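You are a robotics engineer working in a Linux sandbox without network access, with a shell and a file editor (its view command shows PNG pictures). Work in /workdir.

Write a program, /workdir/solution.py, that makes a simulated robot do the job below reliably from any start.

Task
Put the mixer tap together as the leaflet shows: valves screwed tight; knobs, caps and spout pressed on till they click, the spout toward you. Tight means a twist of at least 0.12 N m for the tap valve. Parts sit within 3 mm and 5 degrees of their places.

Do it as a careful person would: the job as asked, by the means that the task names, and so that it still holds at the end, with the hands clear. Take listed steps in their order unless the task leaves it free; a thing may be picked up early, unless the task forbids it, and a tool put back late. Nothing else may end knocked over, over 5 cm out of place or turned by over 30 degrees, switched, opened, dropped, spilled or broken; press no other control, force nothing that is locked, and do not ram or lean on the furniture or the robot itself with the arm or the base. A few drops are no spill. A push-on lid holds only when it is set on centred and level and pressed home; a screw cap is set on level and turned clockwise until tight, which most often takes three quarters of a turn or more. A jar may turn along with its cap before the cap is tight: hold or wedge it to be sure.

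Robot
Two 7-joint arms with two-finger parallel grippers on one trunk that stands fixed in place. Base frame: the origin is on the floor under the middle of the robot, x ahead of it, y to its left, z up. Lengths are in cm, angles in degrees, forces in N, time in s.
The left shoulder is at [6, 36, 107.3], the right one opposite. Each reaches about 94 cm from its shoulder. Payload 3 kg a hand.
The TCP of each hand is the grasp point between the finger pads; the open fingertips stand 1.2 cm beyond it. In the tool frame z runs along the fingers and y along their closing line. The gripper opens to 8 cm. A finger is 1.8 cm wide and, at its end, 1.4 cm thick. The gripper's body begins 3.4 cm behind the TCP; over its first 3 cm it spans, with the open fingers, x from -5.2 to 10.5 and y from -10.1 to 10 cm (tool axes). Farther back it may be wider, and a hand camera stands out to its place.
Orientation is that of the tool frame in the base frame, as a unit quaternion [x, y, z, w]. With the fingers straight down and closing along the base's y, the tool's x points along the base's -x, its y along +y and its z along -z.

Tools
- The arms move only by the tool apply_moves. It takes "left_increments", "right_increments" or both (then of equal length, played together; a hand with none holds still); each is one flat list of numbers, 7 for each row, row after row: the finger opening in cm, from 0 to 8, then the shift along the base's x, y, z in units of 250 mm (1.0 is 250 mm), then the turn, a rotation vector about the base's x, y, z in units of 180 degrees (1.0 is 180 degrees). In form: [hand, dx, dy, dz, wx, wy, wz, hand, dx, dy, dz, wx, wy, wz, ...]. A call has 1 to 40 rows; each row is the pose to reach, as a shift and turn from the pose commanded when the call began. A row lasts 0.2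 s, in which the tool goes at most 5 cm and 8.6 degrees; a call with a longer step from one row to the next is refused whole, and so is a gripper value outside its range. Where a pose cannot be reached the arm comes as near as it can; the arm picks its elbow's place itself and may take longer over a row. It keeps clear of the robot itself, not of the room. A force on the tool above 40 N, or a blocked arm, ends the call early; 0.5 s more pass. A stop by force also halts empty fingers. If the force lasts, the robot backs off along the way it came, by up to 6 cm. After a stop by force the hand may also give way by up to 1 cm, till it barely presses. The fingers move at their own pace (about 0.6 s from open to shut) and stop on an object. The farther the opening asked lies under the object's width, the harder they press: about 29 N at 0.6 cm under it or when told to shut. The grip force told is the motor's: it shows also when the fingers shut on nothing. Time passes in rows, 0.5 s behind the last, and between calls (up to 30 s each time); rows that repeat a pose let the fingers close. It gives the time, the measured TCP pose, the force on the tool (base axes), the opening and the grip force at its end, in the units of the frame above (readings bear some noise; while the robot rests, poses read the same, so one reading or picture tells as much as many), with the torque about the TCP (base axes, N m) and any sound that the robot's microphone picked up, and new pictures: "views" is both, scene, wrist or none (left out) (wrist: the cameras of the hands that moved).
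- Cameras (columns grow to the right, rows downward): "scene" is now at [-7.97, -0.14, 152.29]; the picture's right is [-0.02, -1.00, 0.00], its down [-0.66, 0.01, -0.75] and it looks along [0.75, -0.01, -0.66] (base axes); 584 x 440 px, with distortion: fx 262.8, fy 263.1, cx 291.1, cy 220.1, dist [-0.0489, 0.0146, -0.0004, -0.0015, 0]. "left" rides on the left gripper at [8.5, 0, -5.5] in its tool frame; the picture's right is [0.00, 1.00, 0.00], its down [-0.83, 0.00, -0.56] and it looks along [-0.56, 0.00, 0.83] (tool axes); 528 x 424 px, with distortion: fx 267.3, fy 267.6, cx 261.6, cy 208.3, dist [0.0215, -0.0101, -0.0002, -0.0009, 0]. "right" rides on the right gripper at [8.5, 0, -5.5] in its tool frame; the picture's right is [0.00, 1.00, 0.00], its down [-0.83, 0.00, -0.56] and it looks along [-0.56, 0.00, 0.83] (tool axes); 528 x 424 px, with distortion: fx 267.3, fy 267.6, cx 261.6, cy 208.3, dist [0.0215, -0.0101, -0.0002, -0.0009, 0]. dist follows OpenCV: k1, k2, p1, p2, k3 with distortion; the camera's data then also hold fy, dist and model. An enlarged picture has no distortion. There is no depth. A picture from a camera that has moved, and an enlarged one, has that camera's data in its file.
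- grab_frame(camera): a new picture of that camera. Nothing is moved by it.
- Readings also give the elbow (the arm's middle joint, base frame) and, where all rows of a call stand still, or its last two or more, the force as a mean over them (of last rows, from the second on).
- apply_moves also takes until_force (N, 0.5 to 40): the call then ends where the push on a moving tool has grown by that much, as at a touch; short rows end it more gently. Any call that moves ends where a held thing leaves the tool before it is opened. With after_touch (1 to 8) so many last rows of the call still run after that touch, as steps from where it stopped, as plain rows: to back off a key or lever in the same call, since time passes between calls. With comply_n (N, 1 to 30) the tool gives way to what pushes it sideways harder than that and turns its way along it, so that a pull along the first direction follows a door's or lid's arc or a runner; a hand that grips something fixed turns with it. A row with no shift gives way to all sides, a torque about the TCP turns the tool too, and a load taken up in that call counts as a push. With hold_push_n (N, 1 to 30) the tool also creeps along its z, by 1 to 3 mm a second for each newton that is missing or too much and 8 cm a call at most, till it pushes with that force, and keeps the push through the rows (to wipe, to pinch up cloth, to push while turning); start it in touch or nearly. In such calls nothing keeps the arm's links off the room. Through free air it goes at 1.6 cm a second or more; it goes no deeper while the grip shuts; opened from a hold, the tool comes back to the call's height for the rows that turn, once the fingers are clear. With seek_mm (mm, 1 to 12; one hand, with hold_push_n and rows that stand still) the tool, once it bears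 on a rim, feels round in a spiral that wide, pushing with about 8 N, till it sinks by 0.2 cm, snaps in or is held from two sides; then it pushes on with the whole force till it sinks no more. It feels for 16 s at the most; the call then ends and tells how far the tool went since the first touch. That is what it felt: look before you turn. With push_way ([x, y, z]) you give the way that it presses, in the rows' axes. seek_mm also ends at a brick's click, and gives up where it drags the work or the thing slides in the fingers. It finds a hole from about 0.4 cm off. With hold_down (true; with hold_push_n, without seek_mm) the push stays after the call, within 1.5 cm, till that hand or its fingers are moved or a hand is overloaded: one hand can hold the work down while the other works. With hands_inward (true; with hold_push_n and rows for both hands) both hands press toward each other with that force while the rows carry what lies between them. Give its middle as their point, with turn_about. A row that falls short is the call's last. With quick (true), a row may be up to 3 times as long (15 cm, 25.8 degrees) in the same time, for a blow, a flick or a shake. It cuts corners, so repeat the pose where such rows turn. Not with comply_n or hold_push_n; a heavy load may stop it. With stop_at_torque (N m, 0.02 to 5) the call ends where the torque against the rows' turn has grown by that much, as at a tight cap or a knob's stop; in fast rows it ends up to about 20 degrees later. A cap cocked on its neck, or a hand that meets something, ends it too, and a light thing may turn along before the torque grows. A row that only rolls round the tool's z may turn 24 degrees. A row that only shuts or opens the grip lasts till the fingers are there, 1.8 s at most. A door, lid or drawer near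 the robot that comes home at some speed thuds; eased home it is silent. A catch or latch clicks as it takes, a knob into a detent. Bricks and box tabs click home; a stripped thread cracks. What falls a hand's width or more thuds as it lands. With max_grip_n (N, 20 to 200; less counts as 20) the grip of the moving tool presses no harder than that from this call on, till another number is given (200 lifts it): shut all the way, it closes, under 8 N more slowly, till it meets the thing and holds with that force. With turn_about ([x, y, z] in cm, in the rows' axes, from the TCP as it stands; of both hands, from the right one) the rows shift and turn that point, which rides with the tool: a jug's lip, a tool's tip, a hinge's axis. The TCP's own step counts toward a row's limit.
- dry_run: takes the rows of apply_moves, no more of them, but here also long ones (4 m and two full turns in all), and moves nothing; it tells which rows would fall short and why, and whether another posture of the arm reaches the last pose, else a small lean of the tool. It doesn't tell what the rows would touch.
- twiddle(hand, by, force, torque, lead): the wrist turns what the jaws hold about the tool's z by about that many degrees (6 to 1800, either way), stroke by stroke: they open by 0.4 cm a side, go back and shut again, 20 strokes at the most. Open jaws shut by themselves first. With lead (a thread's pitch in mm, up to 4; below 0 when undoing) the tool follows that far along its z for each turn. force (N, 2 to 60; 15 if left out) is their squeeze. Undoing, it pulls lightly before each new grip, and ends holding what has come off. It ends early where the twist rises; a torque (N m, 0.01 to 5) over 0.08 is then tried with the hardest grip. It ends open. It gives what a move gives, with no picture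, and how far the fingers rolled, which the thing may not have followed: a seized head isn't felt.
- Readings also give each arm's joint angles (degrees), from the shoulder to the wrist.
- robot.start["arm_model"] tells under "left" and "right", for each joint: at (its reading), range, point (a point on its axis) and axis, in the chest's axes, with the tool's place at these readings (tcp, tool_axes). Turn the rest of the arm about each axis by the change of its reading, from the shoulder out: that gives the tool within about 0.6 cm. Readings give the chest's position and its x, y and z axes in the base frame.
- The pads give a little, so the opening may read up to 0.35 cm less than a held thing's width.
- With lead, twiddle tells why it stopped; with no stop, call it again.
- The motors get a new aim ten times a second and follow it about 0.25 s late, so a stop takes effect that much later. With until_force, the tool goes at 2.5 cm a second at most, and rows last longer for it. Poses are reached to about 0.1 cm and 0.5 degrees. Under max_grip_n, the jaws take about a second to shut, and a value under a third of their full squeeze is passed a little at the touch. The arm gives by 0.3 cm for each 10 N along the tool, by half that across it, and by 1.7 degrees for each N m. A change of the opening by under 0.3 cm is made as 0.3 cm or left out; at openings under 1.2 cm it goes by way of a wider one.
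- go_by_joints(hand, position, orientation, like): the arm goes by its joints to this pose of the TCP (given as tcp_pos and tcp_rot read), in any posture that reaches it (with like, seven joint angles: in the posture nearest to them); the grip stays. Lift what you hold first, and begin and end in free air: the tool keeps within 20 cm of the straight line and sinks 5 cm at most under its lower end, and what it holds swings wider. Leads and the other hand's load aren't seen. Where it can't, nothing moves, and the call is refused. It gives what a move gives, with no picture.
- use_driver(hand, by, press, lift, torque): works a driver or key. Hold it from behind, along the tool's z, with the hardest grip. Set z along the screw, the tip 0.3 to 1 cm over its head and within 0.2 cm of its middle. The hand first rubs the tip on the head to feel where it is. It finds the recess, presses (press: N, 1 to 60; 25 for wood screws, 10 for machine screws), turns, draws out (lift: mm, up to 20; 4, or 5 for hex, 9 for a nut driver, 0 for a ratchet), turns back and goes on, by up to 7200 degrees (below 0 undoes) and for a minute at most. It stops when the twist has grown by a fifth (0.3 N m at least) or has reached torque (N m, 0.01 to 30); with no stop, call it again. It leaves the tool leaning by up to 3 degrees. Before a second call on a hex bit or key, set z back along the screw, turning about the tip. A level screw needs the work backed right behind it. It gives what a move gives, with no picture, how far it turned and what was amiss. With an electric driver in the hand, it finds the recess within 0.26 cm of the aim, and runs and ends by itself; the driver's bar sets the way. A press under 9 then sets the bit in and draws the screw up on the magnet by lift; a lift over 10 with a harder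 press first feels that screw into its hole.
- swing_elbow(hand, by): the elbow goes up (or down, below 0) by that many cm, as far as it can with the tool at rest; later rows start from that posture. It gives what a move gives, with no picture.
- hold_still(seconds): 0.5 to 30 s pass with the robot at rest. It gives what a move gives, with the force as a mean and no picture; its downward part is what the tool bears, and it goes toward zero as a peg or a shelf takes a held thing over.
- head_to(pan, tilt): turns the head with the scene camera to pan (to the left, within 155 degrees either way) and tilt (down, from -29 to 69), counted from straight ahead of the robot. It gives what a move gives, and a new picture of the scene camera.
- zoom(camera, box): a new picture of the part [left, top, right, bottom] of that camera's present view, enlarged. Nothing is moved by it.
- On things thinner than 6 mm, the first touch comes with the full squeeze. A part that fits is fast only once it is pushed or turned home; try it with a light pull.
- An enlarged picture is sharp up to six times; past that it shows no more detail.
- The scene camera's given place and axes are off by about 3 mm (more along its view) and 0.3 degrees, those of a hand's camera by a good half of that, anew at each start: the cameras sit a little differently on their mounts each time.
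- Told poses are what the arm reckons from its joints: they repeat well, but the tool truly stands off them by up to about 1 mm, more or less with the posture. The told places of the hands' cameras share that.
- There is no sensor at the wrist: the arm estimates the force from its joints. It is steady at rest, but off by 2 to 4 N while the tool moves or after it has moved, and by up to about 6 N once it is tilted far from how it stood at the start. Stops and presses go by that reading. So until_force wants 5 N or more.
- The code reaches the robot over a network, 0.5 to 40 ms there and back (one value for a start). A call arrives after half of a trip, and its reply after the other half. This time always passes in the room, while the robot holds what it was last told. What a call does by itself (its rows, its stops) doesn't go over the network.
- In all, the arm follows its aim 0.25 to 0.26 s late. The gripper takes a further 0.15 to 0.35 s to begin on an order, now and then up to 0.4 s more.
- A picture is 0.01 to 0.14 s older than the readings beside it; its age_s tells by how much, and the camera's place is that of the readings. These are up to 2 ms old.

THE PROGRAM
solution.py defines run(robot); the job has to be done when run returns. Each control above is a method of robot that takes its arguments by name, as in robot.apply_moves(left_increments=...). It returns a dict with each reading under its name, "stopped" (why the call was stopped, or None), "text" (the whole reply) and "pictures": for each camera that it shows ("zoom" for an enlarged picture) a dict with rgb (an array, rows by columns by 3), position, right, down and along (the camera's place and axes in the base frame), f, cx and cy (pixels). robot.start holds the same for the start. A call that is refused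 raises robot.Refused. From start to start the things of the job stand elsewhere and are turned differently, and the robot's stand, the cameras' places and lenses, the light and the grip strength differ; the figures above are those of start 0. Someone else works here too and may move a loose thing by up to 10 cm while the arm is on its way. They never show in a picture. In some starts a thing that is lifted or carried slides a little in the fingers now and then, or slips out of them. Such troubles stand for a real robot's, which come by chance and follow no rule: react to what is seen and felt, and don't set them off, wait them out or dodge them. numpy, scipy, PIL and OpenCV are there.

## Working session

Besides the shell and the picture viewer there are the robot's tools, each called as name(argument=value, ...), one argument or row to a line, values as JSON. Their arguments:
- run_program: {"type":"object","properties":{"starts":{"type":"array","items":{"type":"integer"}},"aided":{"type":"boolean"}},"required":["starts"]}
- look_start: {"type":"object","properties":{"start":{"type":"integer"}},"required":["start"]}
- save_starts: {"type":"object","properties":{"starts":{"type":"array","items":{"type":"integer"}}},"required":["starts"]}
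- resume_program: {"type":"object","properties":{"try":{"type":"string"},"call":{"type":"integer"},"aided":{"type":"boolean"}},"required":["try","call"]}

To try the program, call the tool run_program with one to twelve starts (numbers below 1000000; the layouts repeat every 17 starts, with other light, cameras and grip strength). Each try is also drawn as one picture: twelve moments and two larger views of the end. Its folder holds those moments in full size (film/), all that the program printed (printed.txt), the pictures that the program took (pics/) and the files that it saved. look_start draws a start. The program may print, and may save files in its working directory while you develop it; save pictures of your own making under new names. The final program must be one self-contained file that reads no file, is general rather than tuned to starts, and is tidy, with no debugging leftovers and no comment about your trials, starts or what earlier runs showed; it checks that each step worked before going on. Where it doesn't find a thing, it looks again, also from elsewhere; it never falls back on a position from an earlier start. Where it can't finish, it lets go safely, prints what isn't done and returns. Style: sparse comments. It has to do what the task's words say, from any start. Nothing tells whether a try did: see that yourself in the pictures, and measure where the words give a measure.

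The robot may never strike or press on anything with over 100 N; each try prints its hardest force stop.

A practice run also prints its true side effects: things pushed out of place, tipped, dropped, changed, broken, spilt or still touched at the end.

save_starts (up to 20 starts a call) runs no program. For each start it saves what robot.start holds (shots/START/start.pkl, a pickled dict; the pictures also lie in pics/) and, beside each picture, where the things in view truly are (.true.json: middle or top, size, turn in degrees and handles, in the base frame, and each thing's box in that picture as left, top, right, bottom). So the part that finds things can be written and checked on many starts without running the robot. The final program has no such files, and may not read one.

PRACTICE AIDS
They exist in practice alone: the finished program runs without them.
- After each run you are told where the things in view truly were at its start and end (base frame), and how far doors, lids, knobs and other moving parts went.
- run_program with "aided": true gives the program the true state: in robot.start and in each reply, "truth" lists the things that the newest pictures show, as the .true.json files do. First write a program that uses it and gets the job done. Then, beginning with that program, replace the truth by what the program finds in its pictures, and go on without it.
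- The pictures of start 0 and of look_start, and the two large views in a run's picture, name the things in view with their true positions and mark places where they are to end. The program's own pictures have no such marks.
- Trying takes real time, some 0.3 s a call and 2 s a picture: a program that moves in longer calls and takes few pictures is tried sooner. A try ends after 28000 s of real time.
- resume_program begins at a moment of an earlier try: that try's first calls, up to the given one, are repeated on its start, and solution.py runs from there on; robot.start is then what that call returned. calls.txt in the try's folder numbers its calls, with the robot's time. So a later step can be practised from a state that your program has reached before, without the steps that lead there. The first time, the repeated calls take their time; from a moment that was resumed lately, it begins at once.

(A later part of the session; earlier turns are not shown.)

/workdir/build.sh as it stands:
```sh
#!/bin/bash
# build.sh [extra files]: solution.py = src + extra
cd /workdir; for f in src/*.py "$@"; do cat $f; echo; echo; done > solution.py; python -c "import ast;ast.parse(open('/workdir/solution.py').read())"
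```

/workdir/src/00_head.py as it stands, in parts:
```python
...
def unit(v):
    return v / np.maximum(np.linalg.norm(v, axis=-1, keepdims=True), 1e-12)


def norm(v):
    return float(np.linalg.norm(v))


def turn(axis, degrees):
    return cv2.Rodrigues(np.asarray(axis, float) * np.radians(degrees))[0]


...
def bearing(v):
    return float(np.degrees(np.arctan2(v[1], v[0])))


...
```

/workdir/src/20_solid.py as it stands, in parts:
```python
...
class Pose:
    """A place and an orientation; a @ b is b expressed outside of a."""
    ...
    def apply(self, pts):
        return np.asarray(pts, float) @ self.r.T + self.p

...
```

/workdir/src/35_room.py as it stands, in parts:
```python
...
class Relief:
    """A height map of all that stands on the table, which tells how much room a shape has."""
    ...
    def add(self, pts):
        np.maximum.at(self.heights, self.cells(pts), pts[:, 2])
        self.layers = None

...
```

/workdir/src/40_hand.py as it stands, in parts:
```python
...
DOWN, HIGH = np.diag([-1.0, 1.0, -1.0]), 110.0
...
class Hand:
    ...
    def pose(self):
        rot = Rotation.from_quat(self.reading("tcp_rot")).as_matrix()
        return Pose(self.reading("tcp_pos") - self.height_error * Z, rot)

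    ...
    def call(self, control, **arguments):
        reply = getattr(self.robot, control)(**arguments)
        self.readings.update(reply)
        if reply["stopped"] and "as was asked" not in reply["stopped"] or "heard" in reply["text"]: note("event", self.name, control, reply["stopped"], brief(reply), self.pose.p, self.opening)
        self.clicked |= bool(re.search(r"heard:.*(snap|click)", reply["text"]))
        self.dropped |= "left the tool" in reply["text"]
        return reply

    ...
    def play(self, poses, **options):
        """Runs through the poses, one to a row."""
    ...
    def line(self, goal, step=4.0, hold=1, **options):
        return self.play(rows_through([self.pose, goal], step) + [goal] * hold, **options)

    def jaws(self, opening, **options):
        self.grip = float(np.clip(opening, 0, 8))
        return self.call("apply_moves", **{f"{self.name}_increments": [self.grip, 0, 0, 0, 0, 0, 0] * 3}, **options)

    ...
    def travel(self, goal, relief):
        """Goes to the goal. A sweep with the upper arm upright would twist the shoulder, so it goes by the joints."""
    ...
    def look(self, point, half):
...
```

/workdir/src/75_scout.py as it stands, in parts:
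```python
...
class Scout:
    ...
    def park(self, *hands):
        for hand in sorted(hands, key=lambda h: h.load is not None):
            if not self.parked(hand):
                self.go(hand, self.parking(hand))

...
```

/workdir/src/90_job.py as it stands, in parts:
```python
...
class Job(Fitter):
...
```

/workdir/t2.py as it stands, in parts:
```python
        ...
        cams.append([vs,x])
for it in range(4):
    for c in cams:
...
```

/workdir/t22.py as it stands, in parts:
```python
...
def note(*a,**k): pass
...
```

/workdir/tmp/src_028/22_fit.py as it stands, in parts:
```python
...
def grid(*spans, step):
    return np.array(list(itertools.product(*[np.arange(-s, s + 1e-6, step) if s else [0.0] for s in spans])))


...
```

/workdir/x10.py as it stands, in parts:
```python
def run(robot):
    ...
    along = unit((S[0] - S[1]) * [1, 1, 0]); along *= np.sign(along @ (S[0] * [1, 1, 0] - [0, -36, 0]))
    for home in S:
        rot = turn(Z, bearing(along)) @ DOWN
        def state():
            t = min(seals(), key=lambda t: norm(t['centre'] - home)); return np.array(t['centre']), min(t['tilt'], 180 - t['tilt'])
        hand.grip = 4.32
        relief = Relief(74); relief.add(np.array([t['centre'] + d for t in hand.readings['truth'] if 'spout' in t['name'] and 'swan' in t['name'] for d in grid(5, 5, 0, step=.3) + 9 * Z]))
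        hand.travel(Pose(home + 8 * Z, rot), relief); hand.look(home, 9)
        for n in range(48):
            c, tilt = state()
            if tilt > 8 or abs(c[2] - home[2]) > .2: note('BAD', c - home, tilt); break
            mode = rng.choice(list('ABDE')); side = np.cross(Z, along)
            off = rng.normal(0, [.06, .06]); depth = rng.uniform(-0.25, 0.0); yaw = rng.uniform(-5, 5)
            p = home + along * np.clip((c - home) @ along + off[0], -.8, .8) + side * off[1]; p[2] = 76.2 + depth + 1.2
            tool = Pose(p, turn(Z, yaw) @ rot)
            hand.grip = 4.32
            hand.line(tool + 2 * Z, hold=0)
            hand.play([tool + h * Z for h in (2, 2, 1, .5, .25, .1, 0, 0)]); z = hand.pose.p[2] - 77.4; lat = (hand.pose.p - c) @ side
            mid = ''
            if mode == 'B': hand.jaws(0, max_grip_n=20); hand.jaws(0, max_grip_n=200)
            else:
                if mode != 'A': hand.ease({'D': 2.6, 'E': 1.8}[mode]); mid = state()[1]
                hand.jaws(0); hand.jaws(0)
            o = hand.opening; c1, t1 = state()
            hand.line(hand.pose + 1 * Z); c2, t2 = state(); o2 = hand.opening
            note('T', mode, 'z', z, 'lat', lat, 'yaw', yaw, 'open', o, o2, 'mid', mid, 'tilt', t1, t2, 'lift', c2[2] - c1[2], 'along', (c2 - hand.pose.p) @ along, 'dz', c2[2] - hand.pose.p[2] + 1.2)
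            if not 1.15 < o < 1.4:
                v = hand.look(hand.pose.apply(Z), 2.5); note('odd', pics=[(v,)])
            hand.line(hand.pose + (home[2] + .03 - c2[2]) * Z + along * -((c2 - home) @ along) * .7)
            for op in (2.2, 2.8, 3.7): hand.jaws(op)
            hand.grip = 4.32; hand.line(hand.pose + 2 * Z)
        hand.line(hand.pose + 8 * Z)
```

```bash
cd /workdir && cat sh.py | head -30; ls runs/042_start43; python sh.py 042_start43 14 18 20 22 32 s=.6
```

```text
import sys,glob,cv2,numpy as np
# sh.py run n n n ... : sheet of noted pictures
run=sorted(glob.glob(f'/workdir/runs/{sys.argv[1]}*'))[0]; ims=[]
sc=float([a[2:] for a in sys.argv if a.startswith('s=')][0]) if any(a.startswith('s=') for a in sys.argv) else .7
for a in sys.argv[2:]:
    if a.startswith('s='): continue
    fs=sorted(glob.glob(f'{run}/n{int(a):03d}_*.jpg')) if a.isdigit() else [f for k in range(int(a.split('-')[0]),int(a.split('-')[1])+1) for f in glob.glob(f'{run}/n{k:03d}_*.jpg')] if a[0].isdigit() else sorted(glob.glob(f'{run}/n*{a}*.jpg'))
    for f in fs:
        im=cv2.imread(f); n=max(1,round(im.shape[1]/540)); w=im.shape[1]//n
        for k in range(n):
            t=cv2.resize(im[:,k*w:(k+1)*w],(int(528*sc),int(425*sc)),interpolation=cv2.INTER_AREA); cv2.putText(t,f.split('/')[-1][1:-4],(3,13),0,.45,(0,255,255),1,cv2.LINE_AA); ims.append(t)
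nc=min(len(ims),max(1,int(1600/(528*sc))))
while len(ims)%nc: ims.append(0*ims[0])
cv2.imwrite('/workdir/tmp/a.png',np.vstack([np.hstack(ims[i:i+nc]) for i in range(0,len(ims),nc)]))
calls.txt
film
film.png
n014_odd.jpg
n018_odd.jpg
n020_odd.jpg
n022_odd.jpg
n024_odd.jpg
n026_odd.jpg
n028_odd.jpg
n032_odd.jpg
notes.txt
pics
printed.txt
solution.py
```

View /workdir/tmp/a.png

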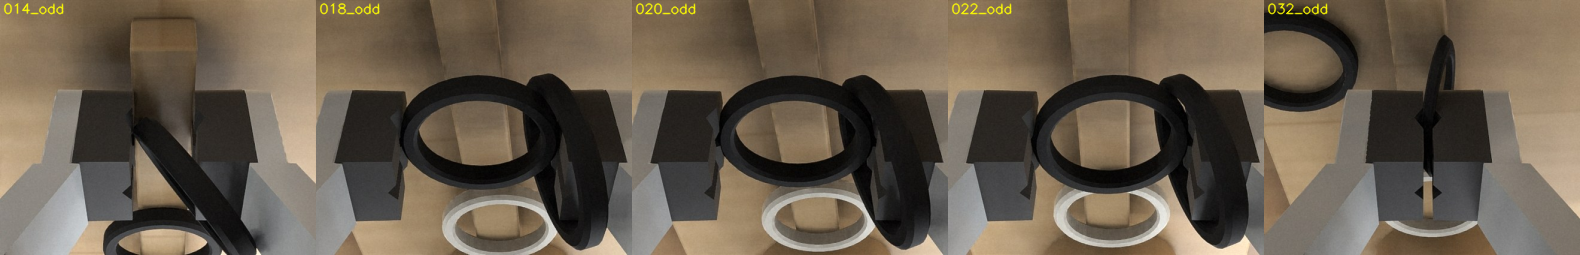

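```bash
cd /workdir && python - <<'E'
s=open('x10.py').read()
s=s.replace("for n in range(48):","for n in range(32):").replace("mode = rng.choice(list('ABDE'))","mode = 'B'")
s=s.replace("off = rng.normal(0, [.06, .06])","off = rng.normal(0, [.06, .05])")
s=s.replace("+ side * off[1]; p[2]","+ side * (off[1] + (c - home) @ side); p[2]")
s=s.replace("hand.line(hand.pose + (home[2] + .03 - c2[2]) * Z + along * -((c2 - home) @ along) * .7)","hand.line(hand.pose + (home[2] + .03 - c2[2]) * Z - (c2 - home) * [.7, .7, 0])")
s=s.replace("note('odd', pics=[(v,)])","note('odd', pics=[(v,)]); return")
open('x10.py','w').write(s)
E
./build.sh x10.py
```

```text
(no output)
```

run_program(
  starts=[43,34,36,39,35,40],
  aided=true,
)

```text
start 43: the program crashed; ended at 25 s after 13 calls; force stops 0; side effects: mixer board is still touched; mixer seal red is still touched; picture: runs/043_start43/film.png
truly, at the start (base frame, cm): valve seal middle [71.8, -36.2, 76.4], turned 177.0 degrees; valve seal middle [76.8, -36.4, 76.4], turned 177.0 degrees; spout ring middle [81.8, -36.7, 76.4], turned 177.0 degrees; spout collar middle [60.1, -20.3, 74.6], turned 59.0 degrees; flow insert middle [63.4, -13.4, 74.8], turned -61.0 degrees; washer jumper middle [59.2, 4.9, 75.4], turned 29.0 degrees; valve shroud middle [75.4, 15.9, 76.1], turned -143.0 degrees; washer jumper middle [61.0, -35.9, 75.4], turned 126.0 degrees; valve shroud middle [83.8, -21.3, 76.1], turned -160.0 degrees; tap valve middle [64.1, 24.0, 75.1], turned -35.0 degrees; tap knob middle [86.3, -4.1, 75.5], turned 67.0 degrees; red index cap middle [60.0, 16.2, 74.8], turned -169.0 degrees; tap valve middle [69.1, 1.1, 75.3], turned 32.0 degrees; tap knob middle [67.4, 16.9, 75.5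], turned 72.0 degrees; blue index cap middle [64.6, -7.0, 74.8], turned 86.0 degrees; swan-neck spout middle [91.1, -37.1, 83.1], turned 87.0 degrees
truly, at the end (base frame, cm): valve seal middle [71.9, -36.2, 77.4], turned 175.0 degrees; valve seal middle [76.9, -36.4, 77.1], turned 177.0 degrees; spout ring middle [81.8, -36.6, 76.8], turned 178.0 degrees; spout collar middle [60.1, -20.3, 74.6], turned 59.0 degrees; flow insert middle [63.4, -13.4, 74.8], turned -61.0 degrees; washer jumper middle [59.2, 4.9, 75.4], turned 29.0 degrees; valve shroud middle [75.4, 15.9, 76.1], turned -143.0 degrees; washer jumper middle [61.0, -35.9, 75.4], turned 126.0 degrees; valve shroud middle [83.8, -21.3, 76.1], turned -160.0 degrees; tap valve middle [64.1, 24.0, 75.1], turned -35.0 degrees; tap knob middle [86.3, -4.1, 75.5], turned 67.0 degrees; red index cap middle [60.0, 16.2, 74.8], turned -169.0 degrees; tap valve middle [69.1, 1.1, 75.3], turned 32.0 degrees; tap knob middle [67.4, 16.9, 75.5], turned 72.0 degrees; blue index cap middle [64.6, -7.0, 74.8], turned 86.0 degrees; swan-neck spout middle [91.4, -37.0, 83.0], turned 87.0 degrees
Traceback (most recent call last):
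  File "solution.py", line 2608, in run
    hand.line(hand.pose + (home[2] + .03 - c2[2]) * Z - (c2 - home) * [.7, .7, 0])
              ~~~~~~~~~~~~~~~~~~~~~~~~~~~~~~~~~~~~~~~~^~~~~~~~~~~~~~~~~~~~~~~~~~~
TypeError: unsupported operand type(s) for -: 'Pose' and 'float'

start 34: the program crashed; ended at 26 s after 14 calls; force stops 0; side effects: mixer seal red is still touched; picture: runs/043_start34/film.png
truly, at the start (base frame, cm): valve seal middle [70.4, -23.0, 76.4], turned 173.0 degrees; valve seal middle [75.4, -23.6, 76.4], turned 173.0 degrees; spout ring middle [80.4, -24.3, 76.4], turned 173.0 degrees; spout collar middle [64.7, 3.6, 74.6], turned 126.0 degrees; flow insert middle [58.4, -8.1, 74.8], turned 17.0 degrees; washer jumper middle [63.8, 12.3, 75.4], turned 37.0 degrees; valve shroud middle [85.7, 23.3, 76.1], turned 55.0 degrees; washer jumper middle [81.6, -10.1, 75.4], turned 25.0 degrees; valve shroud middle [86.2, 4.7, 76.1], turned 147.0 degrees; tap valve middle [64.1, -5.1, 75.1], turned 39.0 degrees; tap knob middle [72.8, 27.4, 75.5], turned 81.0 degrees; red index cap middle [90.0, 29.8, 74.8], turned 1.0 degrees; tap valve middle [69.9, -4.2, 75.1], turned -83.0 degrees; tap knob middle [64.4, 23.3, 75.5], turned -144.0 degrees; blue index cap middle [69.7, -11.2, 74.8], turned -70.0 degrees; swan-neck spout middle [89.6, -25.5, 83.1], turned 83.0 degrees
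truly, at the end (base frame, cm): valve seal middle [70.4, -22.9, 77.4], turned 173.0 degrees; valve seal middle [75.4, -23.6, 76.4], turned 172.0 degrees; spout ring middle [80.4, -24.3, 76.4], turned 172.0 degrees; spout collar middle [64.7, 3.6, 74.6], turned 126.0 degrees; flow insert middle [58.4, -8.1, 74.8], turned 17.0 degrees; washer jumper middle [63.8, 12.3, 75.4], turned 37.0 degrees; valve shroud middle [85.7, 23.3, 76.1], turned 55.0 degrees; washer jumper middle [81.6, -10.1, 75.4], turned 25.0 degrees; valve shroud middle [86.2, 4.7, 76.1], turned 147.0 degrees; tap valve middle [64.1, -5.1, 75.1], turned 39.0 degrees; tap knob middle [72.8, 27.4, 75.5], turned 81.0 degrees; red index cap middle [90.0, 29.8, 74.8], turned 1.0 degrees; tap valve middle [69.9, -4.2, 75.1], turned -83.0 degrees; tap knob middle [64.4, 23.3, 75.5], turned -144.0 degrees; blue index cap middle [69.7, -11.2, 74.8], turned -70.0 degrees; swan-neck spout middle [89.6, -25.5, 83.1], turned 82.0 degrees
Traceback (most recent call last):
  File "solution.py", line 2608, in run
    hand.line(hand.pose + (home[2] + .03 - c2[2]) * Z - (c2 - home) * [.7, .7, 0])
              ~~~~~~~~~~~~~~~~~~~~~~~~~~~~~~~~~~~~~~~~^~~~~~~~~~~~~~~~~~~~~~~~~~~
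TypeError: unsupported operand type(s) for -: 'Pose' and 'float'

start 36: the program crashed; ended at 26 s after 15 calls; force stops 0; side effects: mixer board is still touched; mixer seal red is still touched; picture: runs/043_start36/film.png
truly, at the start (base frame, cm): valve seal middle [64.2, -21.8, 76.4], turned -173.0 degrees; valve seal middle [69.1, -21.2, 76.4], turned -173.0 degrees; spout ring middle [74.1, -20.7, 76.4], turned -173.0 degrees; spout collar middle [62.9, 4.1, 74.6], turned 173.0 degrees; flow insert middle [57.4, 9.0, 74.8], turned -22.0 degrees; washer jumper middle [63.1, 20.1, 75.4], turned -178.0 degrees; valve shroud middle [85.4, 24.2, 76.1], turned 155.0 degrees; washer jumper middle [61.4, -9.8, 75.4], turned 179.0 degrees; valve shroud middle [64.7, -4.1, 76.1], turned -80.0 degrees; tap valve middle [66.2, 13.4, 75.1], turned 180.0 degrees; tap knob middle [84.2, 39.4, 75.5], turned 173.0 degrees; red index cap middle [74.1, 29.4, 74.8], turned 27.0 degrees; tap valve middle [73.0, -8.0, 75.1], turned -13.0 degrees; tap knob middle [67.1, 35.4, 75.5], turned -85.0 degrees; blue index cap middle [87.7, -5.4, 74.8], turned -157.0 degrees; swan-neck spout middle [83.3, -19.6, 83.1], turned 97.0 degrees
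truly, at the end (base frame, cm): valve seal middle [64.2, -21.8, 77.4], turned -174.0 degrees; valve seal middle [69.1, -21.2, 77.1], turned -173.0 degrees; spout ring middle [74.1, -20.5, 76.8], turned -173.0 degrees; spout collar middle [62.9, 4.1, 74.6], turned 173.0 degrees; flow insert middle [57.4, 9.0, 74.8], turned -22.0 degrees; washer jumper middle [63.1, 20.1, 75.4], turned -178.0 degrees; valve shroud middle [85.4, 24.2, 76.1], turned 155.0 degrees; washer jumper middle [61.4, -9.8, 75.4], turned 179.0 degrees; valve shroud middle [64.7, -4.1, 76.1], turned -80.0 degrees; tap valve middle [66.2, 13.4, 75.1], turned 180.0 degrees; tap knob middle [84.2, 39.4, 75.5], turned 173.0 degrees; red index cap middle [74.1, 29.4, 74.8], turned 27.0 degrees; tap valve middle [73.0, -8.0, 75.1], turned -13.0 degrees; tap knob middle [67.1, 35.4, 75.5], turned -85.0 degrees; blue index cap middle [87.7, -5.4, 74.8], turned -157.0 degrees; swan-neck spout middle [83.6, -19.4, 83.0], turned 97.0 degrees
Traceback (most recent call last):
  File "solution.py", line 2608, in run
    hand.line(hand.pose + (home[2] + .03 - c2[2]) * Z - (c2 - home) * [.7, .7, 0])
              ~~~~~~~~~~~~~~~~~~~~~~~~~~~~~~~~~~~~~~~~^~~~~~~~~~~~~~~~~~~~~~~~~~~
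TypeError: unsupported operand type(s) for -: 'Pose' and 'float'

start 39: the program crashed; ended at 25 s after 14 calls; force stops 0; side effects: mixer seal red is still touched; picture: runs/043_start39/film.png
truly, at the start (base frame, cm): valve seal middle [72.2, -17.1, 76.4], turned 165.0 degrees; valve seal middle [77.0, -18.4, 76.4], turned 165.0 degrees; spout ring middle [81.8, -19.6, 76.4], turned 165.0 degrees; spout collar middle [66.0, 12.5, 74.6], turned 93.0 degrees; flow insert middle [88.0, 26.0, 74.8], turned 102.0 degrees; washer jumper middle [61.9, -7.9, 75.4], turned -129.0 degrees; valve shroud middle [85.7, 33.6, 76.1], turned 57.0 degrees; washer jumper middle [64.2, -22.4, 75.4], turned 102.0 degrees; valve shroud middle [62.9, -14.2, 76.1], turned -141.0 degrees; tap valve middle [64.7, 33.4, 75.1], turned 57.0 degrees; tap knob middle [83.1, 10.6, 75.5], turned 59.0 degrees; red index cap middle [62.8, 19.4, 74.8], turned -121.0 degrees; tap valve middle [65.7, -2.1, 75.1], turned 102.0 degrees; tap knob middle [58.9, 45.6, 75.5], turned 153.0 degrees; blue index cap middle [61.1, 3.0, 74.8], turned 96.0 degrees; swan-neck spout middle [90.8, -22.0, 83.1], turned 75.0 degrees
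truly, at the end (base frame, cm): valve seal middle [72.2, -17.2, 77.4], turned 169.0 degrees; valve seal middle [77.0, -18.5, 76.4], turned 164.0 degrees; spout ring middle [81.8, -19.8, 76.4], turned 164.0 degrees; spout collar middle [66.0, 12.5, 74.6], turned 93.0 degrees; flow insert middle [88.0, 26.0, 74.8], turned 102.0 degrees; washer jumper middle [61.9, -7.9, 75.4], turned -129.0 degrees; valve shroud middle [85.7, 33.6, 76.1], turned 57.0 degrees; washer jumper middle [64.2, -22.4, 75.4], turned 102.0 degrees; valve shroud middle [62.9, -14.2, 76.1], turned -141.0 degrees; tap valve middle [64.7, 33.4, 75.1], turned 57.0 degrees; tap knob middle [83.1, 10.6, 75.5], turned 59.0 degrees; red index cap middle [62.8, 19.4, 74.8], turned -121.0 degrees; tap valve middle [65.7, -2.1, 75.1], turned 102.0 degrees; tap knob middle [58.9, 45.6, 75.5], turned 153.0 degrees; blue index cap middle [61.1, 3.0, 74.8], turned 96.0 degrees; swan-neck spout middle [90.7, -22.3, 83.1], turned 74.0 degrees
Traceback (most recent call last):
  File "solution.py", line 2608, in run
    hand.line(hand.pose + (home[2] + .03 - c2[2]) * Z - (c2 - home) * [.7, .7, 0])
              ~~~~~~~~~~~~~~~~~~~~~~~~~~~~~~~~~~~~~~~~^~~~~~~~~~~~~~~~~~~~~~~~~~~
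TypeError: unsupported operand type(s) for -: 'Pose' and 'float'

start 35: the program crashed; ended at 25 s after 12 calls; force stops 0; side effects: mixer board is still touched; mixer seal red is still touched; picture: runs/043_start35/film.png
truly, at the start (base frame, cm): valve seal middle [42.0, 0.1, 76.4], turned 130.0 degrees; valve seal middle [45.2, -3.8, 76.4], turned 130.0 degrees; spout ring middle [48.4, -7.6, 76.4], turned 130.0 degrees; spout collar middle [75.6, 37.1, 74.6], turned 81.0 degrees; flow insert middle [59.5, 28.4, 74.8], turned -46.0 degrees; washer jumper middle [48.4, 20.5, 75.4], turned 71.0 degrees; valve shroud middle [81.1, 21.7, 76.1], turned 27.0 degrees; washer jumper middle [45.9, 13.3, 75.4], turned 34.0 degrees; valve shroud middle [62.9, 4.8, 76.1], turned -102.0 degrees; tap valve middle [72.3, 13.2, 75.1], turned 175.0 degrees; tap knob middle [84.4, 30.6, 75.5], turned -158.0 degrees; red index cap middle [81.2, 43.6, 74.8], turned 61.0 degrees; tap valve middle [57.8, 34.7, 75.1], turned 139.0 degrees; tap knob middle [76.2, 51.5, 75.5], turned -109.0 degrees; blue index cap middle [36.2, 7.2, 74.8], turned 101.0 degrees; swan-neck spout middle [54.4, -14.7, 83.1], turned 40.0 degrees
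truly, at the end (base frame, cm): valve seal middle [42.0, 0.0, 77.4], turned 135.0 degrees; valve seal middle [45.1, -3.9, 77.1], turned 129.0 degrees; spout ring middle [48.3, -7.7, 76.8], turned 129.0 degrees; spout collar middle [75.6, 37.1, 74.6], turned 81.0 degrees; flow insert middle [59.5, 28.4, 74.8], turned -46.0 degrees; washer jumper middle [48.4, 20.5, 75.4], turned 71.0 degrees; valve shroud middle [81.1, 21.7, 76.1], turned 27.0 degrees; washer jumper middle [45.9, 13.3, 75.4], turned 34.0 degrees; valve shroud middle [62.9, 4.8, 76.1], turned -102.0 degrees; tap valve middle [72.3, 13.2, 75.1], turned 175.0 degrees; tap knob middle [84.4, 30.6, 75.5], turned -158.0 degrees; red index cap middle [81.2, 43.6, 74.8], turned 61.0 degrees; tap valve middle [57.8, 34.7, 75.1], turned 139.0 degrees; tap knob middle [76.2, 51.5, 75.5], turned -109.0 degrees; blue index cap middle [36.2, 7.2, 74.8], turned 101.0 degrees; parts board middle [46.8, -6.0, 76.2], turned -141.0 degrees
Traceback (most recent call last):
  File "solution.py", line 2608, in run
    hand.line(hand.pose + (home[2] + .03 - c2[2]) * Z - (c2 - home) * [.7, .7, 0])
              ~~~~~~~~~~~~~~~~~~~~~~~~~~~~~~~~~~~~~~~~^~~~~~~~~~~~~~~~~~~~~~~~~~~
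TypeError: unsupported operand type(s) for -: 'Pose' and 'float'

start 40: the program crashed; ended at 26 s after 15 calls; force stops 0; side effects: mixer seal red is still touched; picture: runs/043_start40/film.png
truly, at the start (base frame, cm): valve seal middle [70.6, -24.1, 76.4], turned 171.0 degrees; valve seal middle [75.5, -24.8, 76.4], turned 171.0 degrees; spout ring middle [80.5, -25.6, 76.4], turned 171.0 degrees; spout collar middle [83.1, -14.3, 74.6], turned 142.0 degrees; flow insert middle [58.9, 46.6, 74.8], turned -135.0 degrees; washer jumper middle [66.7, 15.3, 75.4], turned -30.0 degrees; valve shroud middle [67.0, 25.6, 76.1], turned -11.0 degrees; washer jumper middle [62.5, -4.7, 75.4], turned 142.0 degrees; valve shroud middle [87.6, -5.1, 76.1], turned 109.0 degrees; tap valve middle [83.7, 35.3, 75.1], turned 43.0 degrees; tap knob middle [73.0, 32.6, 75.5], turned 157.0 degrees; red index cap middle [86.6, 22.4, 74.8], turned 174.0 degrees; tap valve middle [62.3, 7.7, 75.1], turned -136.0 degrees; tap knob middle [79.9, 24.2, 75.5], turned 142.0 degrees; blue index cap middle [55.3, -4.7, 74.7], turned -144.0 degrees; swan-neck spout middle [89.6, -27.0, 83.1], turned 81.0 degrees
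truly, at the end (base frame, cm): valve seal middle [70.6, -24.1, 77.4], turned 171.0 degrees; valve seal middle [75.5, -24.8, 76.4], turned 171.0 degrees; spout ring middle [80.5, -25.6, 76.4], turned 171.0 degrees; spout collar middle [83.1, -14.3, 74.6], turned 142.0 degrees; flow insert middle [58.9, 46.6, 74.8], turned -135.0 degrees; washer jumper middle [66.7, 15.3, 75.4], turned -30.0 degrees; valve shroud middle [67.0, 25.6, 76.1], turned -11.0 degrees; washer jumper middle [62.5, -4.7, 75.4], turned 142.0 degrees; valve shroud middle [87.6, -5.1, 76.1], turned 109.0 degrees; tap valve middle [83.7, 35.3, 75.1], turned 43.0 degrees; tap knob middle [73.0, 32.6, 75.5], turned 157.0 degrees; red index cap middle [86.6, 22.4, 74.8], turned 174.0 degrees; tap valve middle [62.3, 7.7, 75.1], turned -136.0 degrees; tap knob middle [79.9, 24.2, 75.5], turned 142.0 degrees; blue index cap middle [55.3, -4.7, 74.7], turned -144.0 degrees; swan-neck spout middle [89.6, -27.0, 83.1], turned 81.0 degrees
Traceback (most recent call last):
  File "solution.py", line 2608, in run
    hand.line(hand.pose + (home[2] + .03 - c2[2]) * Z - (c2 - home) * [.7, .7, 0])
              ~~~~~~~~~~~~~~~~~~~~~~~~~~~~~~~~~~~~~~~~^~~~~~~~~~~~~~~~~~~~~~~~~~~
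TypeError: unsupported operand type(s) for -: 'Pose' and 'float'
```

```bash
cd /workdir && grep -H " T " runs/043_*/notes.txt | cut -c1-200; grep -n "over_ridge" -A12 src/60_bench.py | head -40; grep -n "O_RING\|ring" src/50_grips.py src/25_parts.py | head -30; grep -h -A3 "sight valve seal\|sight seal" runs/039_*/notes.txt | grep " down \| grip " | cut -c1-120
```

```text
runs/043_start34/notes.txt:7 T B z -0.14 lat 0.009 yaw -4.827 open 1.33 1.33 mid  tilt 0 0 lift 1.0 along 0.0 dz 0.42
runs/043_start35/notes.txt:3 T B z -0.25 lat 0.049 yaw -3.89 open 1.29 1.29 mid  tilt 0 0 lift 1.0 along 0.02 dz 0.47
runs/043_start36/notes.txt:7 T B z -0.11 lat 0.047 yaw 3.53 open 1.29 1.29 mid  tilt 0 0 lift 1.0 along 0.086 dz 0.33
runs/043_start39/notes.txt:5 T B z -0.15 lat -0.032 yaw -4.295 open 1.32 1.28 mid  tilt 0 0 lift 1.0 along 0.03 dz 0.3
runs/043_start40/notes.txt:7 T B z -0.07 lat -0.02 yaw 0.868 open 1.29 1.29 mid  tilt 1 1 lift 1.0 along -0.033 dz 0.23
runs/043_start43/notes.txt:5 T B z -0.17 lat 0.048 yaw 4.605 open 1.34 1.34 mid  tilt 0 0 lift 1.0 along 0.201 dz 0.38
146:    def over_ridge(self, thing, tool):
147-        """Whether jaws that close on a racked ring reach over the ridge that it lies on."""
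148-        return (thing.kind.shape is O_RING and self.on_rack(thing)
149-                and abs(tool.r[:, 1] @ self.rack.r[:, 0]) > (0.12 if thing.kind.soft else 0.6))
150-
151-    def shift_rack(self, shift):
152-        for thing in [t for t in self.things if self.on_rack(t)]:
153-            thing.pose += shift
154-        self.rack += shift
155-
156-    def free_spots(self, without, count):
157-        """Bare places on the table between the robot and the tap, where a part may be set down."""
158-        relief = self.relief(without)
src/50_grips.py:68:        rot = turn(Z, bearing(pose.r[2])) @ turn(Y, 90 + lean) @ turn(Z, flip) @ DOWN
src/50_grips.py:78:    return abs(pose.axis[2]) < 0.94 and kind.shape is not O_RING
src/50_grips.py:82:    return kind.shape is O_RING and abs(pose.axis[2]) < 0.99
src/25_parts.py:81:        return self is INSERT or self.shape is O_RING
src/25_parts.py:91:O_RING = Solid((1.15, 0.1), (1.24, 0), (1.41, 0), (1.51, 0.1), (1.51, 0.3), (1.41, 0.4), (1.24, 0.4), (1.15, 0.3))
src/25_parts.py:101:SEAL = Kind("valve seal", "black", 0.03, (), O_RING)
src/25_parts.py:102:RING = Kind("spout ring", "white", 0.03, (), O_RING)
99 down [-0.019  0.035 -0.109] 1.0 [0.1 0.7 2.5] False
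100 grip 1.28 3.02 24.6
101 onward set down 8.476
109 down [ 0.007 -0.003  0.091] 3.0 [-1.5  0.7  2.6] False
110 grip 1.29 3.02 24.2
126 down [ 0.043 -0.061  0.046] 1.0 [-0.5  0.   2.6] False
127 grip 1.29 3.02 23.7
146 down [-0.008  0.019  0.018] 0.5 [ 0.4 -0.1  0.8] False
147 grip 2.87 3.02 23.5
92 down [0.004 0.009 0.05 ] 1.0 [-1.3  1.6  1.4] False
93 grip 1.26 3.02 40.5
104 down [-0.016 -0.041  0.058] 1.0 [-1.  -1.6 -0.4] False
105 grip 1.26 3.02 43.8
101 down [ 0.025 -0.008 -0.065] 0.75 [-0.1 -0.4 -0.5] False
102 grip 1.29 3.02 29.9
115 down [ 0.023 -0.06  -0.052] 1.0 [ 0.6 -0.7  1.6] False
116 grip 1.25 3.02 32.9
111 down [ 0.049 -0.037  0.019] 1.0 [ 0.6 -0.9  0.7] False
112 grip 1.27 3.02 28.8
123 down [ 0.017  0.073 -0.024] 0.75 [-1.  -0.9  1.4] False
124 grip 1.27 3.02 30.9
112 down [ 0.015  0.01  -0.025] 0.75 [-0.2  0.6 -3. ] False
113 grip 1.28 3.02 29.9
114 onward set down 10.014
122 down [0.021 0.014 0.128] 1.5 [-1.1  0.   1.4] False
123 grip 1.28 3.02 29.8
136 down [-0.017 -0.04  -0.113] 0.75 [ 0.3  0.9 -1.7] False
137 grip 1.28 3.02 29.5
117 down [-0.004 -0.044 -0.051] 1.0 [-0.5 -0.1 -1.1] False
118 grip 1.57 3.02 32.8
```

```bash
cd /workdir && python - <<'E'
s=open('x10.py').read()
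s=s.replace("hand.line(hand.pose + (home[2] + .03 - c2[2]) * Z - (c2 - home) * [.7, .7, 0])","hand.line(hand.pose + ((home[2] + .03 - c2[2]) * Z - (c2 - home) * [.7, .7, 0]))")
s=s.replace("depth = rng.uniform(-0.25, 0.0); yaw = rng.uniform(-5, 5)","depth = rng.uniform(-0.22, 0.12); yaw = rng.uniform(-4, 4)")
s=s.replace("'dz', c2[2] - hand.pose.p[2] + 1.2)","'dz', c2[2] - hand.pose.p[2] + 1.2, 'rack', max([t['centre'][2] - 76.4 for t in hand.readings['truth'] if t['name'] == 'spout ring'] or [-9]))")
s=s.replace("range(32)","range(4)")
open('x10.py','w').write(s)
E
./build.sh x10.py; sed -n 1,119p src/50_grips.py; grep -n "RACK\|RIDGE" src/*.py
```

```text
# ---------------------------------------------------------------- grips

PAD = np.array([0, 0, 0.3])
TIPS = np.array([[-0.85, 0, 1.2], [0.85, 0, 1.2]])


class Grip:
    """The tool's pose in a part's axes. A rough grip is only good for setting the part down elsewhere."""

    def __init__(self, kind, pose, cost=0.0, rough=False):
        self.pose, self.cost, self.rough = pose, cost, rough
        pts = pose.local(kind.skin)
        between = (np.abs(pts - PAD)[:, ::2] < 0.9).all(1)
        self.width = 2 * np.abs(pts[between, 1]).max(initial=0)
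        self.wide = self.width + 1.3
        self.tilt = angle(pose.axis, -Z)


def centred(kind, held):
    """A part's pose in the tool's axes once the pads have squared it up."""
    height = (PAD - held.p) @ held.axis
    axis, y = unit(held.axis * [1, 0, 1]), Y * (1 if held.r[1, 1] >= 0 else -1)
    foot = (held.p + height * held.axis) * [1, 0, 1] - height * axis
    if kind is SPOUT and abs(held.r[1, 1]) < 0.95:
        return Pose(foot, swing(held.axis, axis) @ held.r)
    return Pose(foot, np.column_stack([np.cross(y, axis), y, axis]))


def grip_at(point, rot, anchor=PAD):
    return Pose(point - rot @ anchor, rot)


def from_above(tips, tilt):
    """The tool's pose over the origin with the lowest edge of its fingertips at a height."""
    rot = turn(Y, tilt) @ DOWN
    corner = np.array([-0.8 * np.sign(tilt), 0, 1.2])
    anchor = np.array([-0.45 * np.clip(tilt / 20, -1, 1), 0, 0.75])
    return grip_at((tips + (rot @ (anchor - corner))[2]) * Z, rot, anchor)


def end_grips(kind, base, tips):
    tilts = (0,) if kind is VALVE else (0, 6, -6, 12, -12, 20, -20, 27, 34, 41)
    return [Grip(kind, base @ from_above(tips, t), (abs(t) / (7 if kind.soft else 14)) ** 1.5) for t in tilts]


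def spout_grips():
    shape, grips = SPOUT.shape, []
    arch = shape.rise * Z + shape.bend * (X - turn(Y, 32) @ X)
    for tilt, flip in itertools.product((0, 8, -8, 16, -16, 25, -25), (0, 180)):
        grips.append(Grip(SPOUT, grip_at(arch, turn(Y, tilt) @ turn(Z, flip) @ DOWN), abs(tilt) / 12 + 8 * bool(flip)))
    for height, tilt, flip in itertools.product((6, 8), (45, 60, 80), (0, 180)):
        grips.append(Grip(SPOUT, grip_at(height * Z, turn(Y, -tilt) @ turn(Z, flip) @ DOWN), 2))
    return grips


@functools.cache
def top_grips(kind):
    """Grips on a part that stands the right way up."""
    grips = spout_grips() if kind is SPOUT else end_grips(kind, Pose(0 * Z), kind.tips)
    return [g for g in grips if palm_gap(g.pose, kind.skin) > 0.3]


def side_grips(kind, pose):
    """Grips across a part that lies on its side. The insert goes straight in from these; others change hands."""
    floor, grips = pose.apply(kind.skin)[:, 2].min() + 0.13, []
    leans = (-10, -20, -30, -40) if kind is INSERT else (0, 9, 18, 30, 42)
    for hold, flip, lean in itertools.product(kind.holds, (0, 180), leans):
        rot = turn(Z, bearing(pose.r[2])) @ turn(Y, 90 + lean) @ turn(Z, flip) @ DOWN
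        tool = grip_at((hold + max(lean, 0) / 55) * Z, rot, 0.5 * Z)
        steep, lowest = -(pose @ tool).axis[2], (pose @ tool).apply(TIPS)[:, 2].min()
        if steep > 0.7:
            back = max(floor - lowest, 0) / steep
            grips.append(Grip(kind, tool + -back * tool.axis, abs(lean) / (5 if kind is VALVE else 15) + 4 * back))
    return grips


def on_side(kind, pose):
    return abs(pose.axis[2]) < 0.94 and kind.shape is not O_RING


def leaning(kind, pose):
    return kind.shape is O_RING and abs(pose.axis[2]) < 0.99


def resting(kind, pose):
    """The same pose; a turned part that lies or leans gets its y level and its x upward."""
    if kind is SPOUT or not (on_side(kind, pose) or leaning(kind, pose)):
        return pose
    y = unit(np.cross(pose.axis, Z))
    return Pose(pose.p, np.column_stack([np.cross(y, pose.axis), y, pose.axis]))


def grips_on(kind, pose):
    if on_side(kind, pose):
        return side_grips(kind, pose)
    top = kind.shape.top
    return top_grips(kind) if pose.axis[2] > 0 else end_grips(kind, Pose(top * Z, turn(Y, 180)), max(0.15, top - 2.2))


def upright(pose):
    return angle(pose.axis, Z) < 20


def spins(kind, pose):
    """The turns about a part's axis under which one grip can be had."""
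    if kind is SPOUT or on_side(kind, pose):
        return [Pose(0 * Z)]
    return [Pose(0 * Z, turn(Z, a)) for a in range(0, 360, 180 if leaning(kind, pose) else 15)]


def hand_gap(first, second):
    """The room between two hands that hold a part with these grips, open or shut."""
    gaps = []
    for slack in (0, 1.3):
        pts = first.pose.local(second.pose.apply(Gripper(second.width + slack).skin()))
        fingers, palm = pts[:-len(PALM_SKIN)], pts[-len(PALM_SKIN):]
        boxes = Gripper(first.width + slack).fingers
        gaps += [box_gap(Gripper.PALM + Gripper.WRIST, pts), box_gap(boxes, palm), 8 * box_gap(boxes, fingers)]
    return min(gaps)
src/25_parts.py:6:RACK, RIDGE, SOCKET, SOCKET_FLOOR = 1.4, 2.2, 3.3, 1.2
src/25_parts.py:27:SPOUT_SOCKET = Solid((0, RACK - SOCKET_FLOOR), (2.2, RACK - SOCKET_FLOOR), (2.2, SOCKET - SOCKET_FLOOR),
src/25_parts.py:29:SPOUT_STAND = Solid((0, RACK), (2.2, RACK), (2.2, SOCKET), (1.5, SOCKET), (1.5, 4.48), (0.95, 4.95), (0.89, 4.96, 0),
src/27_find.py:103:        tries.append((Pose(RIDGE * Z), levels[0]))
src/60_bench.py:25:RACK_SKIN = np.vstack([slab(11, 4.5, RACK) - 7.6 * X, slab(7, 0.5, RIDGE) - 10 * X, slab(2.25, 2.25, SOCKET, 2.25)])
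src/60_bench.py:80:        return np.vstack(pts + ([self.rack.apply(RACK_SKIN)] if self.rack else []))
src/60_bench.py:107:        rack = [self.rack.apply(grid(11, 4.3, 0, step=0.39) + [-7.6, 0, RACK])] if self.rack else []
```

run_program(
  starts=[36],
  aided=true,
)

```text
start 36: the program ran to its end; ended at 92 s after 64 calls; force stops 1, the hardest at 40 N; side effects: none; picture: runs/044_start36/film.png
truly, at the start (base frame, cm): valve seal middle [64.2, -21.8, 76.4], turned -173.0 degrees; valve seal middle [69.1, -21.2, 76.4], turned -173.0 degrees; spout ring middle [74.1, -20.7, 76.4], turned -173.0 degrees; spout collar middle [62.9, 4.1, 74.6], turned 173.0 degrees; flow insert middle [57.4, 9.0, 74.8], turned -22.0 degrees; washer jumper middle [63.1, 20.1, 75.4], turned -178.0 degrees; valve shroud middle [85.4, 24.2, 76.1], turned 155.0 degrees; washer jumper middle [61.4, -9.8, 75.4], turned 179.0 degrees; valve shroud middle [64.7, -4.1, 76.1], turned -80.0 degrees; tap valve middle [66.2, 13.4, 75.1], turned 180.0 degrees; tap knob middle [84.2, 39.4, 75.5], turned 173.0 degrees; red index cap middle [74.1, 29.4, 74.8], turned 27.0 degrees; tap valve middle [73.0, -8.0, 75.1], turned -13.0 degrees; tap knob middle [67.1, 35.4, 75.5], turned -85.0 degrees; blue index cap middle [87.7, -5.4, 74.8], turned -157.0 degrees; swan-neck spout middle [83.3, -19.6, 83.1], turned 97.0 degrees
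truly, at the end (base frame, cm): valve seal middle [64.2, -22.1, 76.4], turned 179.0 degrees; valve seal middle [69.1, -21.0, 76.4], turned -172.0 degrees; spout ring middle [74.1, -20.9, 76.4], turned -172.0 degrees; spout collar middle [62.9, 4.1, 74.6], turned 173.0 degrees; flow insert middle [57.4, 9.0, 74.8], turned -22.0 degrees; washer jumper middle [63.1, 20.1, 75.4], turned -178.0 degrees; valve shroud middle [85.4, 24.2, 76.1], turned 155.0 degrees; washer jumper middle [61.4, -9.8, 75.4], turned 179.0 degrees; valve shroud middle [64.7, -4.1, 76.1], turned -80.0 degrees; tap valve middle [66.2, 13.4, 75.1], turned 180.0 degrees; tap knob middle [84.2, 39.4, 75.5], turned 173.0 degrees; red index cap middle [74.1, 29.4, 74.8], turned 27.0 degrees; tap valve middle [73.0, -8.0, 75.1], turned -13.0 degrees; tap knob middle [67.1, 35.4, 75.5], turned -85.0 degrees; blue index cap middle [87.7, -5.4, 74.8], turned -157.0 degrees; swan-neck spout middle [83.2, -19.6, 83.1], turned 98.0 degrees
```

```bash
cd /workdir && cut -c1-330 runs/044_start36/notes.txt | tail -n +5; sed -n 60,119p src/25_parts.py
```

```text
5 fly right True 3.0 [-34. -30.  -0. 142.  -0.  67.   1.] [ 14.   8.   0. 104.  -0.  68.   7.]
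6 flown [ 14.   8.  -0. 105.   0.  68.   7.]
7 T B z 0.04 lat 0.032 yaw 2.824 open 1.29 1.25 mid  tilt 2 2 lift 0.9 along 0.029 dz 0.22 rack 0.0
8 T B z 0.03 lat -0.025 yaw 2.317 open 1.25 1.25 mid  tilt 3 3 lift 1.1 along 0.005 dz 0.3 rack 0.0
9 event right apply_moves stopped in row 2 (right hand): the force on the tool passed its limit at 40 N (the readings are from after the stop); the commanded pose is now the measured one ['stops so far: 1, the hardest at 40 N', 'stopped in row 2 (right hand): the force on the tool passed its limit at 40 N (the readings are from 
10 T B z -0.05 lat -0.032 yaw 1.778 open 1.29 1.29 mid  tilt 0 0 lift 1.0 along -0.126 dz 0.32 rack 0.0
11 T B z -0.11 lat -0.198 yaw 2.919 open 1.29 1.25 mid  tilt 0 0 lift 1.0 along -0.063 dz 0.31 rack 0.0
12 T B z -0.07 lat -0.082 yaw -1.043 open 1.29 1.29 mid  tilt 5 5 lift 0.9 along 0.057 dz 0.35 rack 0.0
13 BAD [0.  0.2 0. ] 36
        """The pose in this orientation with the middle over the origin and the lowest point on the table."""
        return Pose([*-(rot @ self.middle)[:2], -(self.skin @ rot[2]).min()], rot)

    def rests(self):
        """The poses in which it can lie on a table, the most upright first."""
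        if self is SPOUT:
            return [self.laid(turn(Y, 93) @ turn(Z, a)) for a in (90, -90)]
        hull = cv2.approxPolyDP(cv2.convexHull(self.shape.section().astype(np.float32)), 0.03, True)[:, 0].astype(float)
        weight = np.array([0, np.average(self.skin[:, 2], weights=np.hypot(*self.skin[:, :2].T))])
        poses = []
        for a, b in zip(hull, np.roll(hull, -1, 0)):
            along = unit(b - a)
            up = unit(weight - a - along * ((weight - a) @ along))
            if norm(b - a) > 0.55 and 0 < (weight - a) @ along < norm(b - a) and up[0] < 1e-3:
                rot = turn(Y, angle(np.array([up[0], 0, up[1]]), Z))
                poses.append(Pose([-(rot @ self.middle)[0], 0, -a @ up], rot))
        return sorted((p for p in poses if not self.two_ended or p.axis[2] > -0.5), key=lambda p: -p.axis[2])

    @property
    def two_ended(self):
        return self is INSERT or self.shape is O_RING

    def rest_near(self, tilt):
        return min(self.rests, key=lambda rest: abs(angle(rest.axis, Z) - tilt))

    @property
    def usual_rest(self):
        return self.rest_near(108 if self is VALVE else 0)


O_RING = Solid((1.15, 0.1), (1.24, 0), (1.41, 0), (1.51, 0.1), (1.51, 0.3), (1.41, 0.4), (1.24, 0.4), (1.15, 0.3))
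BUTTON = Solid((0, 0), (0.89, 0, 0), (0.97, 0.09), (0.97, 0.68, 0), (1.3, 0.68), (1.3, 1.29), (1.1, 1.5), (0, 1.5))

INSERT = Kind("flow insert", "green", 0.8, (1.5, 1.8), Solid(
    (0, 0), (0.79, 0), (0.88, 0.09), (0.88, 1.51), (0.79, 1.6), (0, 1.6)))
COLLAR = Kind("spout collar", "grey", 0.2, (0.2,), Solid(
    (1.56, 0, 0), (2.3, 0), (2.3, 0.7), (2.0, 1.3), (1.56, 1.3)))
JUMPER = Kind("washer jumper", "brass", 1.6, (0.1,), Solid(
    (0, 0), (0.79, 0, 0), (0.855, 0.065), (0.855, 0.4), (0.855, 0.65), (0.3, 0.65, 0), (0.3, 2.83), (0.23, 2.9),
    (0, 2.9)))
SEAL = Kind("valve seal", "black", 0.03, (), O_RING)
RING = Kind("spout ring", "white", 0.03, (), O_RING)
VALVE = Kind("tap valve", "brass", 3.1, (2.08,), Nut(
    2.2, 1.06, 2.3, (0, 1.5), (0.37, 1.5, 0), (0.37, 0.2), (0.55, 0), (0.82, 0), (0.92, 0.1, 0), (0.92, 0.85),
    (1.5, 0.85), (1.5, 1.06), (0.7, 1.06, 0), (0.7, 2.3), (0.7, 2.88, 0), (0.63, 2.95), (0.4, 2.95, 0),
    (0.4, 4.4), (0.3, 4.5), (0, 4.5)))
SHROUD = Kind("valve shroud", "grey", 2.0, (0.7, 1.4), Solid(
    (1.9, 0, 0), (2.1, 0), (1.985, 3.85), (1.795, 4.2), (0.765, 4.2), (0.765, 4.1, 0), (1.8, 4.0, 0)))
KNOB = Kind("tap knob", "grey", 0.9, (0.4, 1.0), Solid(
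    (0, 1.2), (0.43, 1.2, 0), (0.43, 0.15), (0.58, 0), (2.0, 0), (2.22, 0.35, 0), (2.22, 2.65, 0), (2.0, 3.1),
    (1.135, 3.1), (1.03, 3.0), (1.03, 2.5, 0), (0, 2.5)))
RED_CAP = Kind("red index cap", "red", 0.72, (0.6,), BUTTON)
BLUE_CAP = Kind("blue index cap", "blue", 0.72, (0.6,), BUTTON)
SPOUT = Kind("swan-neck spout", "grey", 12.5, (5.5,), SwanNeck(
    0.89, 10.0, 4.5, 7.7, (0, 0), (0.7, 0, 0), (0.9, 0.25), (0.9, 2.1, 0), (1.5, 2.1), (1.5, 3.28), (0.95, 3.75),
    (0, 3.75)))
CAPS = RED_CAP, BLUE_CAP
KIT = [INSERT, COLLAR, JUMPER, JUMPER, SEAL, SEAL, RING, VALVE, VALVE,
       SHROUD, SHROUD, KNOB, KNOB, RED_CAP, BLUE_CAP, SPOUT]
```

```bash
cd /workdir && sed -n 24,42p runs/044_start36/calls.txt | cut -c1-250; grep -n "^9 " runs/044_start36/notes.txt | cut -c300-900
```

```text
24 38.9 s apply_moves
25 39.8 s apply_moves
26 40.7 s apply_moves
27 42.2 s apply_moves
28 43.8 s apply_moves
29 45.1 s apply_moves
30 46.0 s apply_moves
31 46.7 s apply_moves
32 48.8 s apply_moves
33 51.3 s apply_moves
34 52.5 s apply_moves
35 53.4 s apply_moves
36 54.3 s apply_moves
37 55.6 s apply_moves
38 57.1 s apply_moves
39 58.6 s apply_moves
40 59.6 s apply_moves
41 60.3 s apply_moves
42 62.4 s apply_moves
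t at 40 N (the readings are from after the stop); the commanded pose is now the measured one'] [ 64.19 -21.78  77.47] 1.25
```

```bash
cd /workdir && cat > x10.py <<'E'
def run(robot):
    job = Job(robot); rng = np.random.default_rng(int(abs(robot.start['left_tcp_pos'][1]) * 100))
    job.park(*job.hands)
    hand = job.hands[1]; hand.call('head_to', pan=-15, tilt=48)
    def seals(): return [t for t in hand.readings['truth'] if t['name'] == 'valve seal']
    S = [np.array(t['centre']) for t in seals()]
    along = unit((S[0] - S[1]) * [1, 1, 0]); along *= np.sign(along @ (S[0] * [1, 1, 0] - [0, -36, 0]))
    for home in S:
        rot = turn(Z, bearing(along)) @ DOWN
        def state():
            t = min(seals(), key=lambda t: norm(t['centre'] - home)); return np.array(t['centre']), min(t['tilt'], 180 - t['tilt'])
        hand.grip = 4.32
        relief = Relief(74); relief.add(np.array([t['centre'] + d for t in hand.readings['truth'] if 'spout' in t['name'] and 'swan' in t['name'] for d in grid(5, 5, 0, step=.3) + 9 * Z]))
        hand.travel(Pose(home + 8 * Z, rot), relief); hand.look(home, 9)
        hand.line(Pose(home + 2.5 * Z, rot))
        for n in range(NT):
            c, tilt = state()
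            if tilt > 8 or abs(c[2] - home[2]) > .2: note('BAD', c - home, tilt); break
            mode = rng.choice(list('AB')); side = np.cross(Z, along)
            off = rng.normal(0, [.06, .04]); depth = rng.uniform(-0.2, 0.04); yaw = rng.uniform(-1.5, 1.5)
            p = home + along * np.clip((c - home) @ along + off[0], -.6, .6) + side * (off[1] + .5 * (c - home) @ side); p[2] = 76.2 + depth + 1.2
            tool = Pose(p, turn(Z, yaw) @ rot)
            hand.grip = 4.32
            hand.play([tool + h * Z for h in (1, 1, .5, .25, .1, 0, 0)]); z = hand.pose.p[2] - 77.4; lat = (hand.pose.p - c) @ side
            if mode == 'B': hand.jaws(0, max_grip_n=20); hand.jaws(0, max_grip_n=200)
            else: hand.jaws(0); hand.jaws(0)
            o = hand.opening; c1, t1 = state()
            note('T', mode, 'z', z, 'lat', lat, 'yaw', yaw, 'open', o, 'tilt', t1, 'along', (c1 - hand.pose.p) @ along, (c - hand.pose.p) @ along, 'dz', c1[2] - hand.pose.p[2] + 1.2)
            if not 1.15 < o < 1.4 or t1 > 25:
                v = hand.look(hand.pose.apply(Z), 2.5); note('odd', pics=[(v,)]); return
            for op in (2.2, 2.8, 3.7): hand.jaws(op)
        hand.line(hand.pose + 8 * Z)
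E
sed -i '1i NT = 3' x10.py; ./build.sh x10.py
```

```text
(no output)
```

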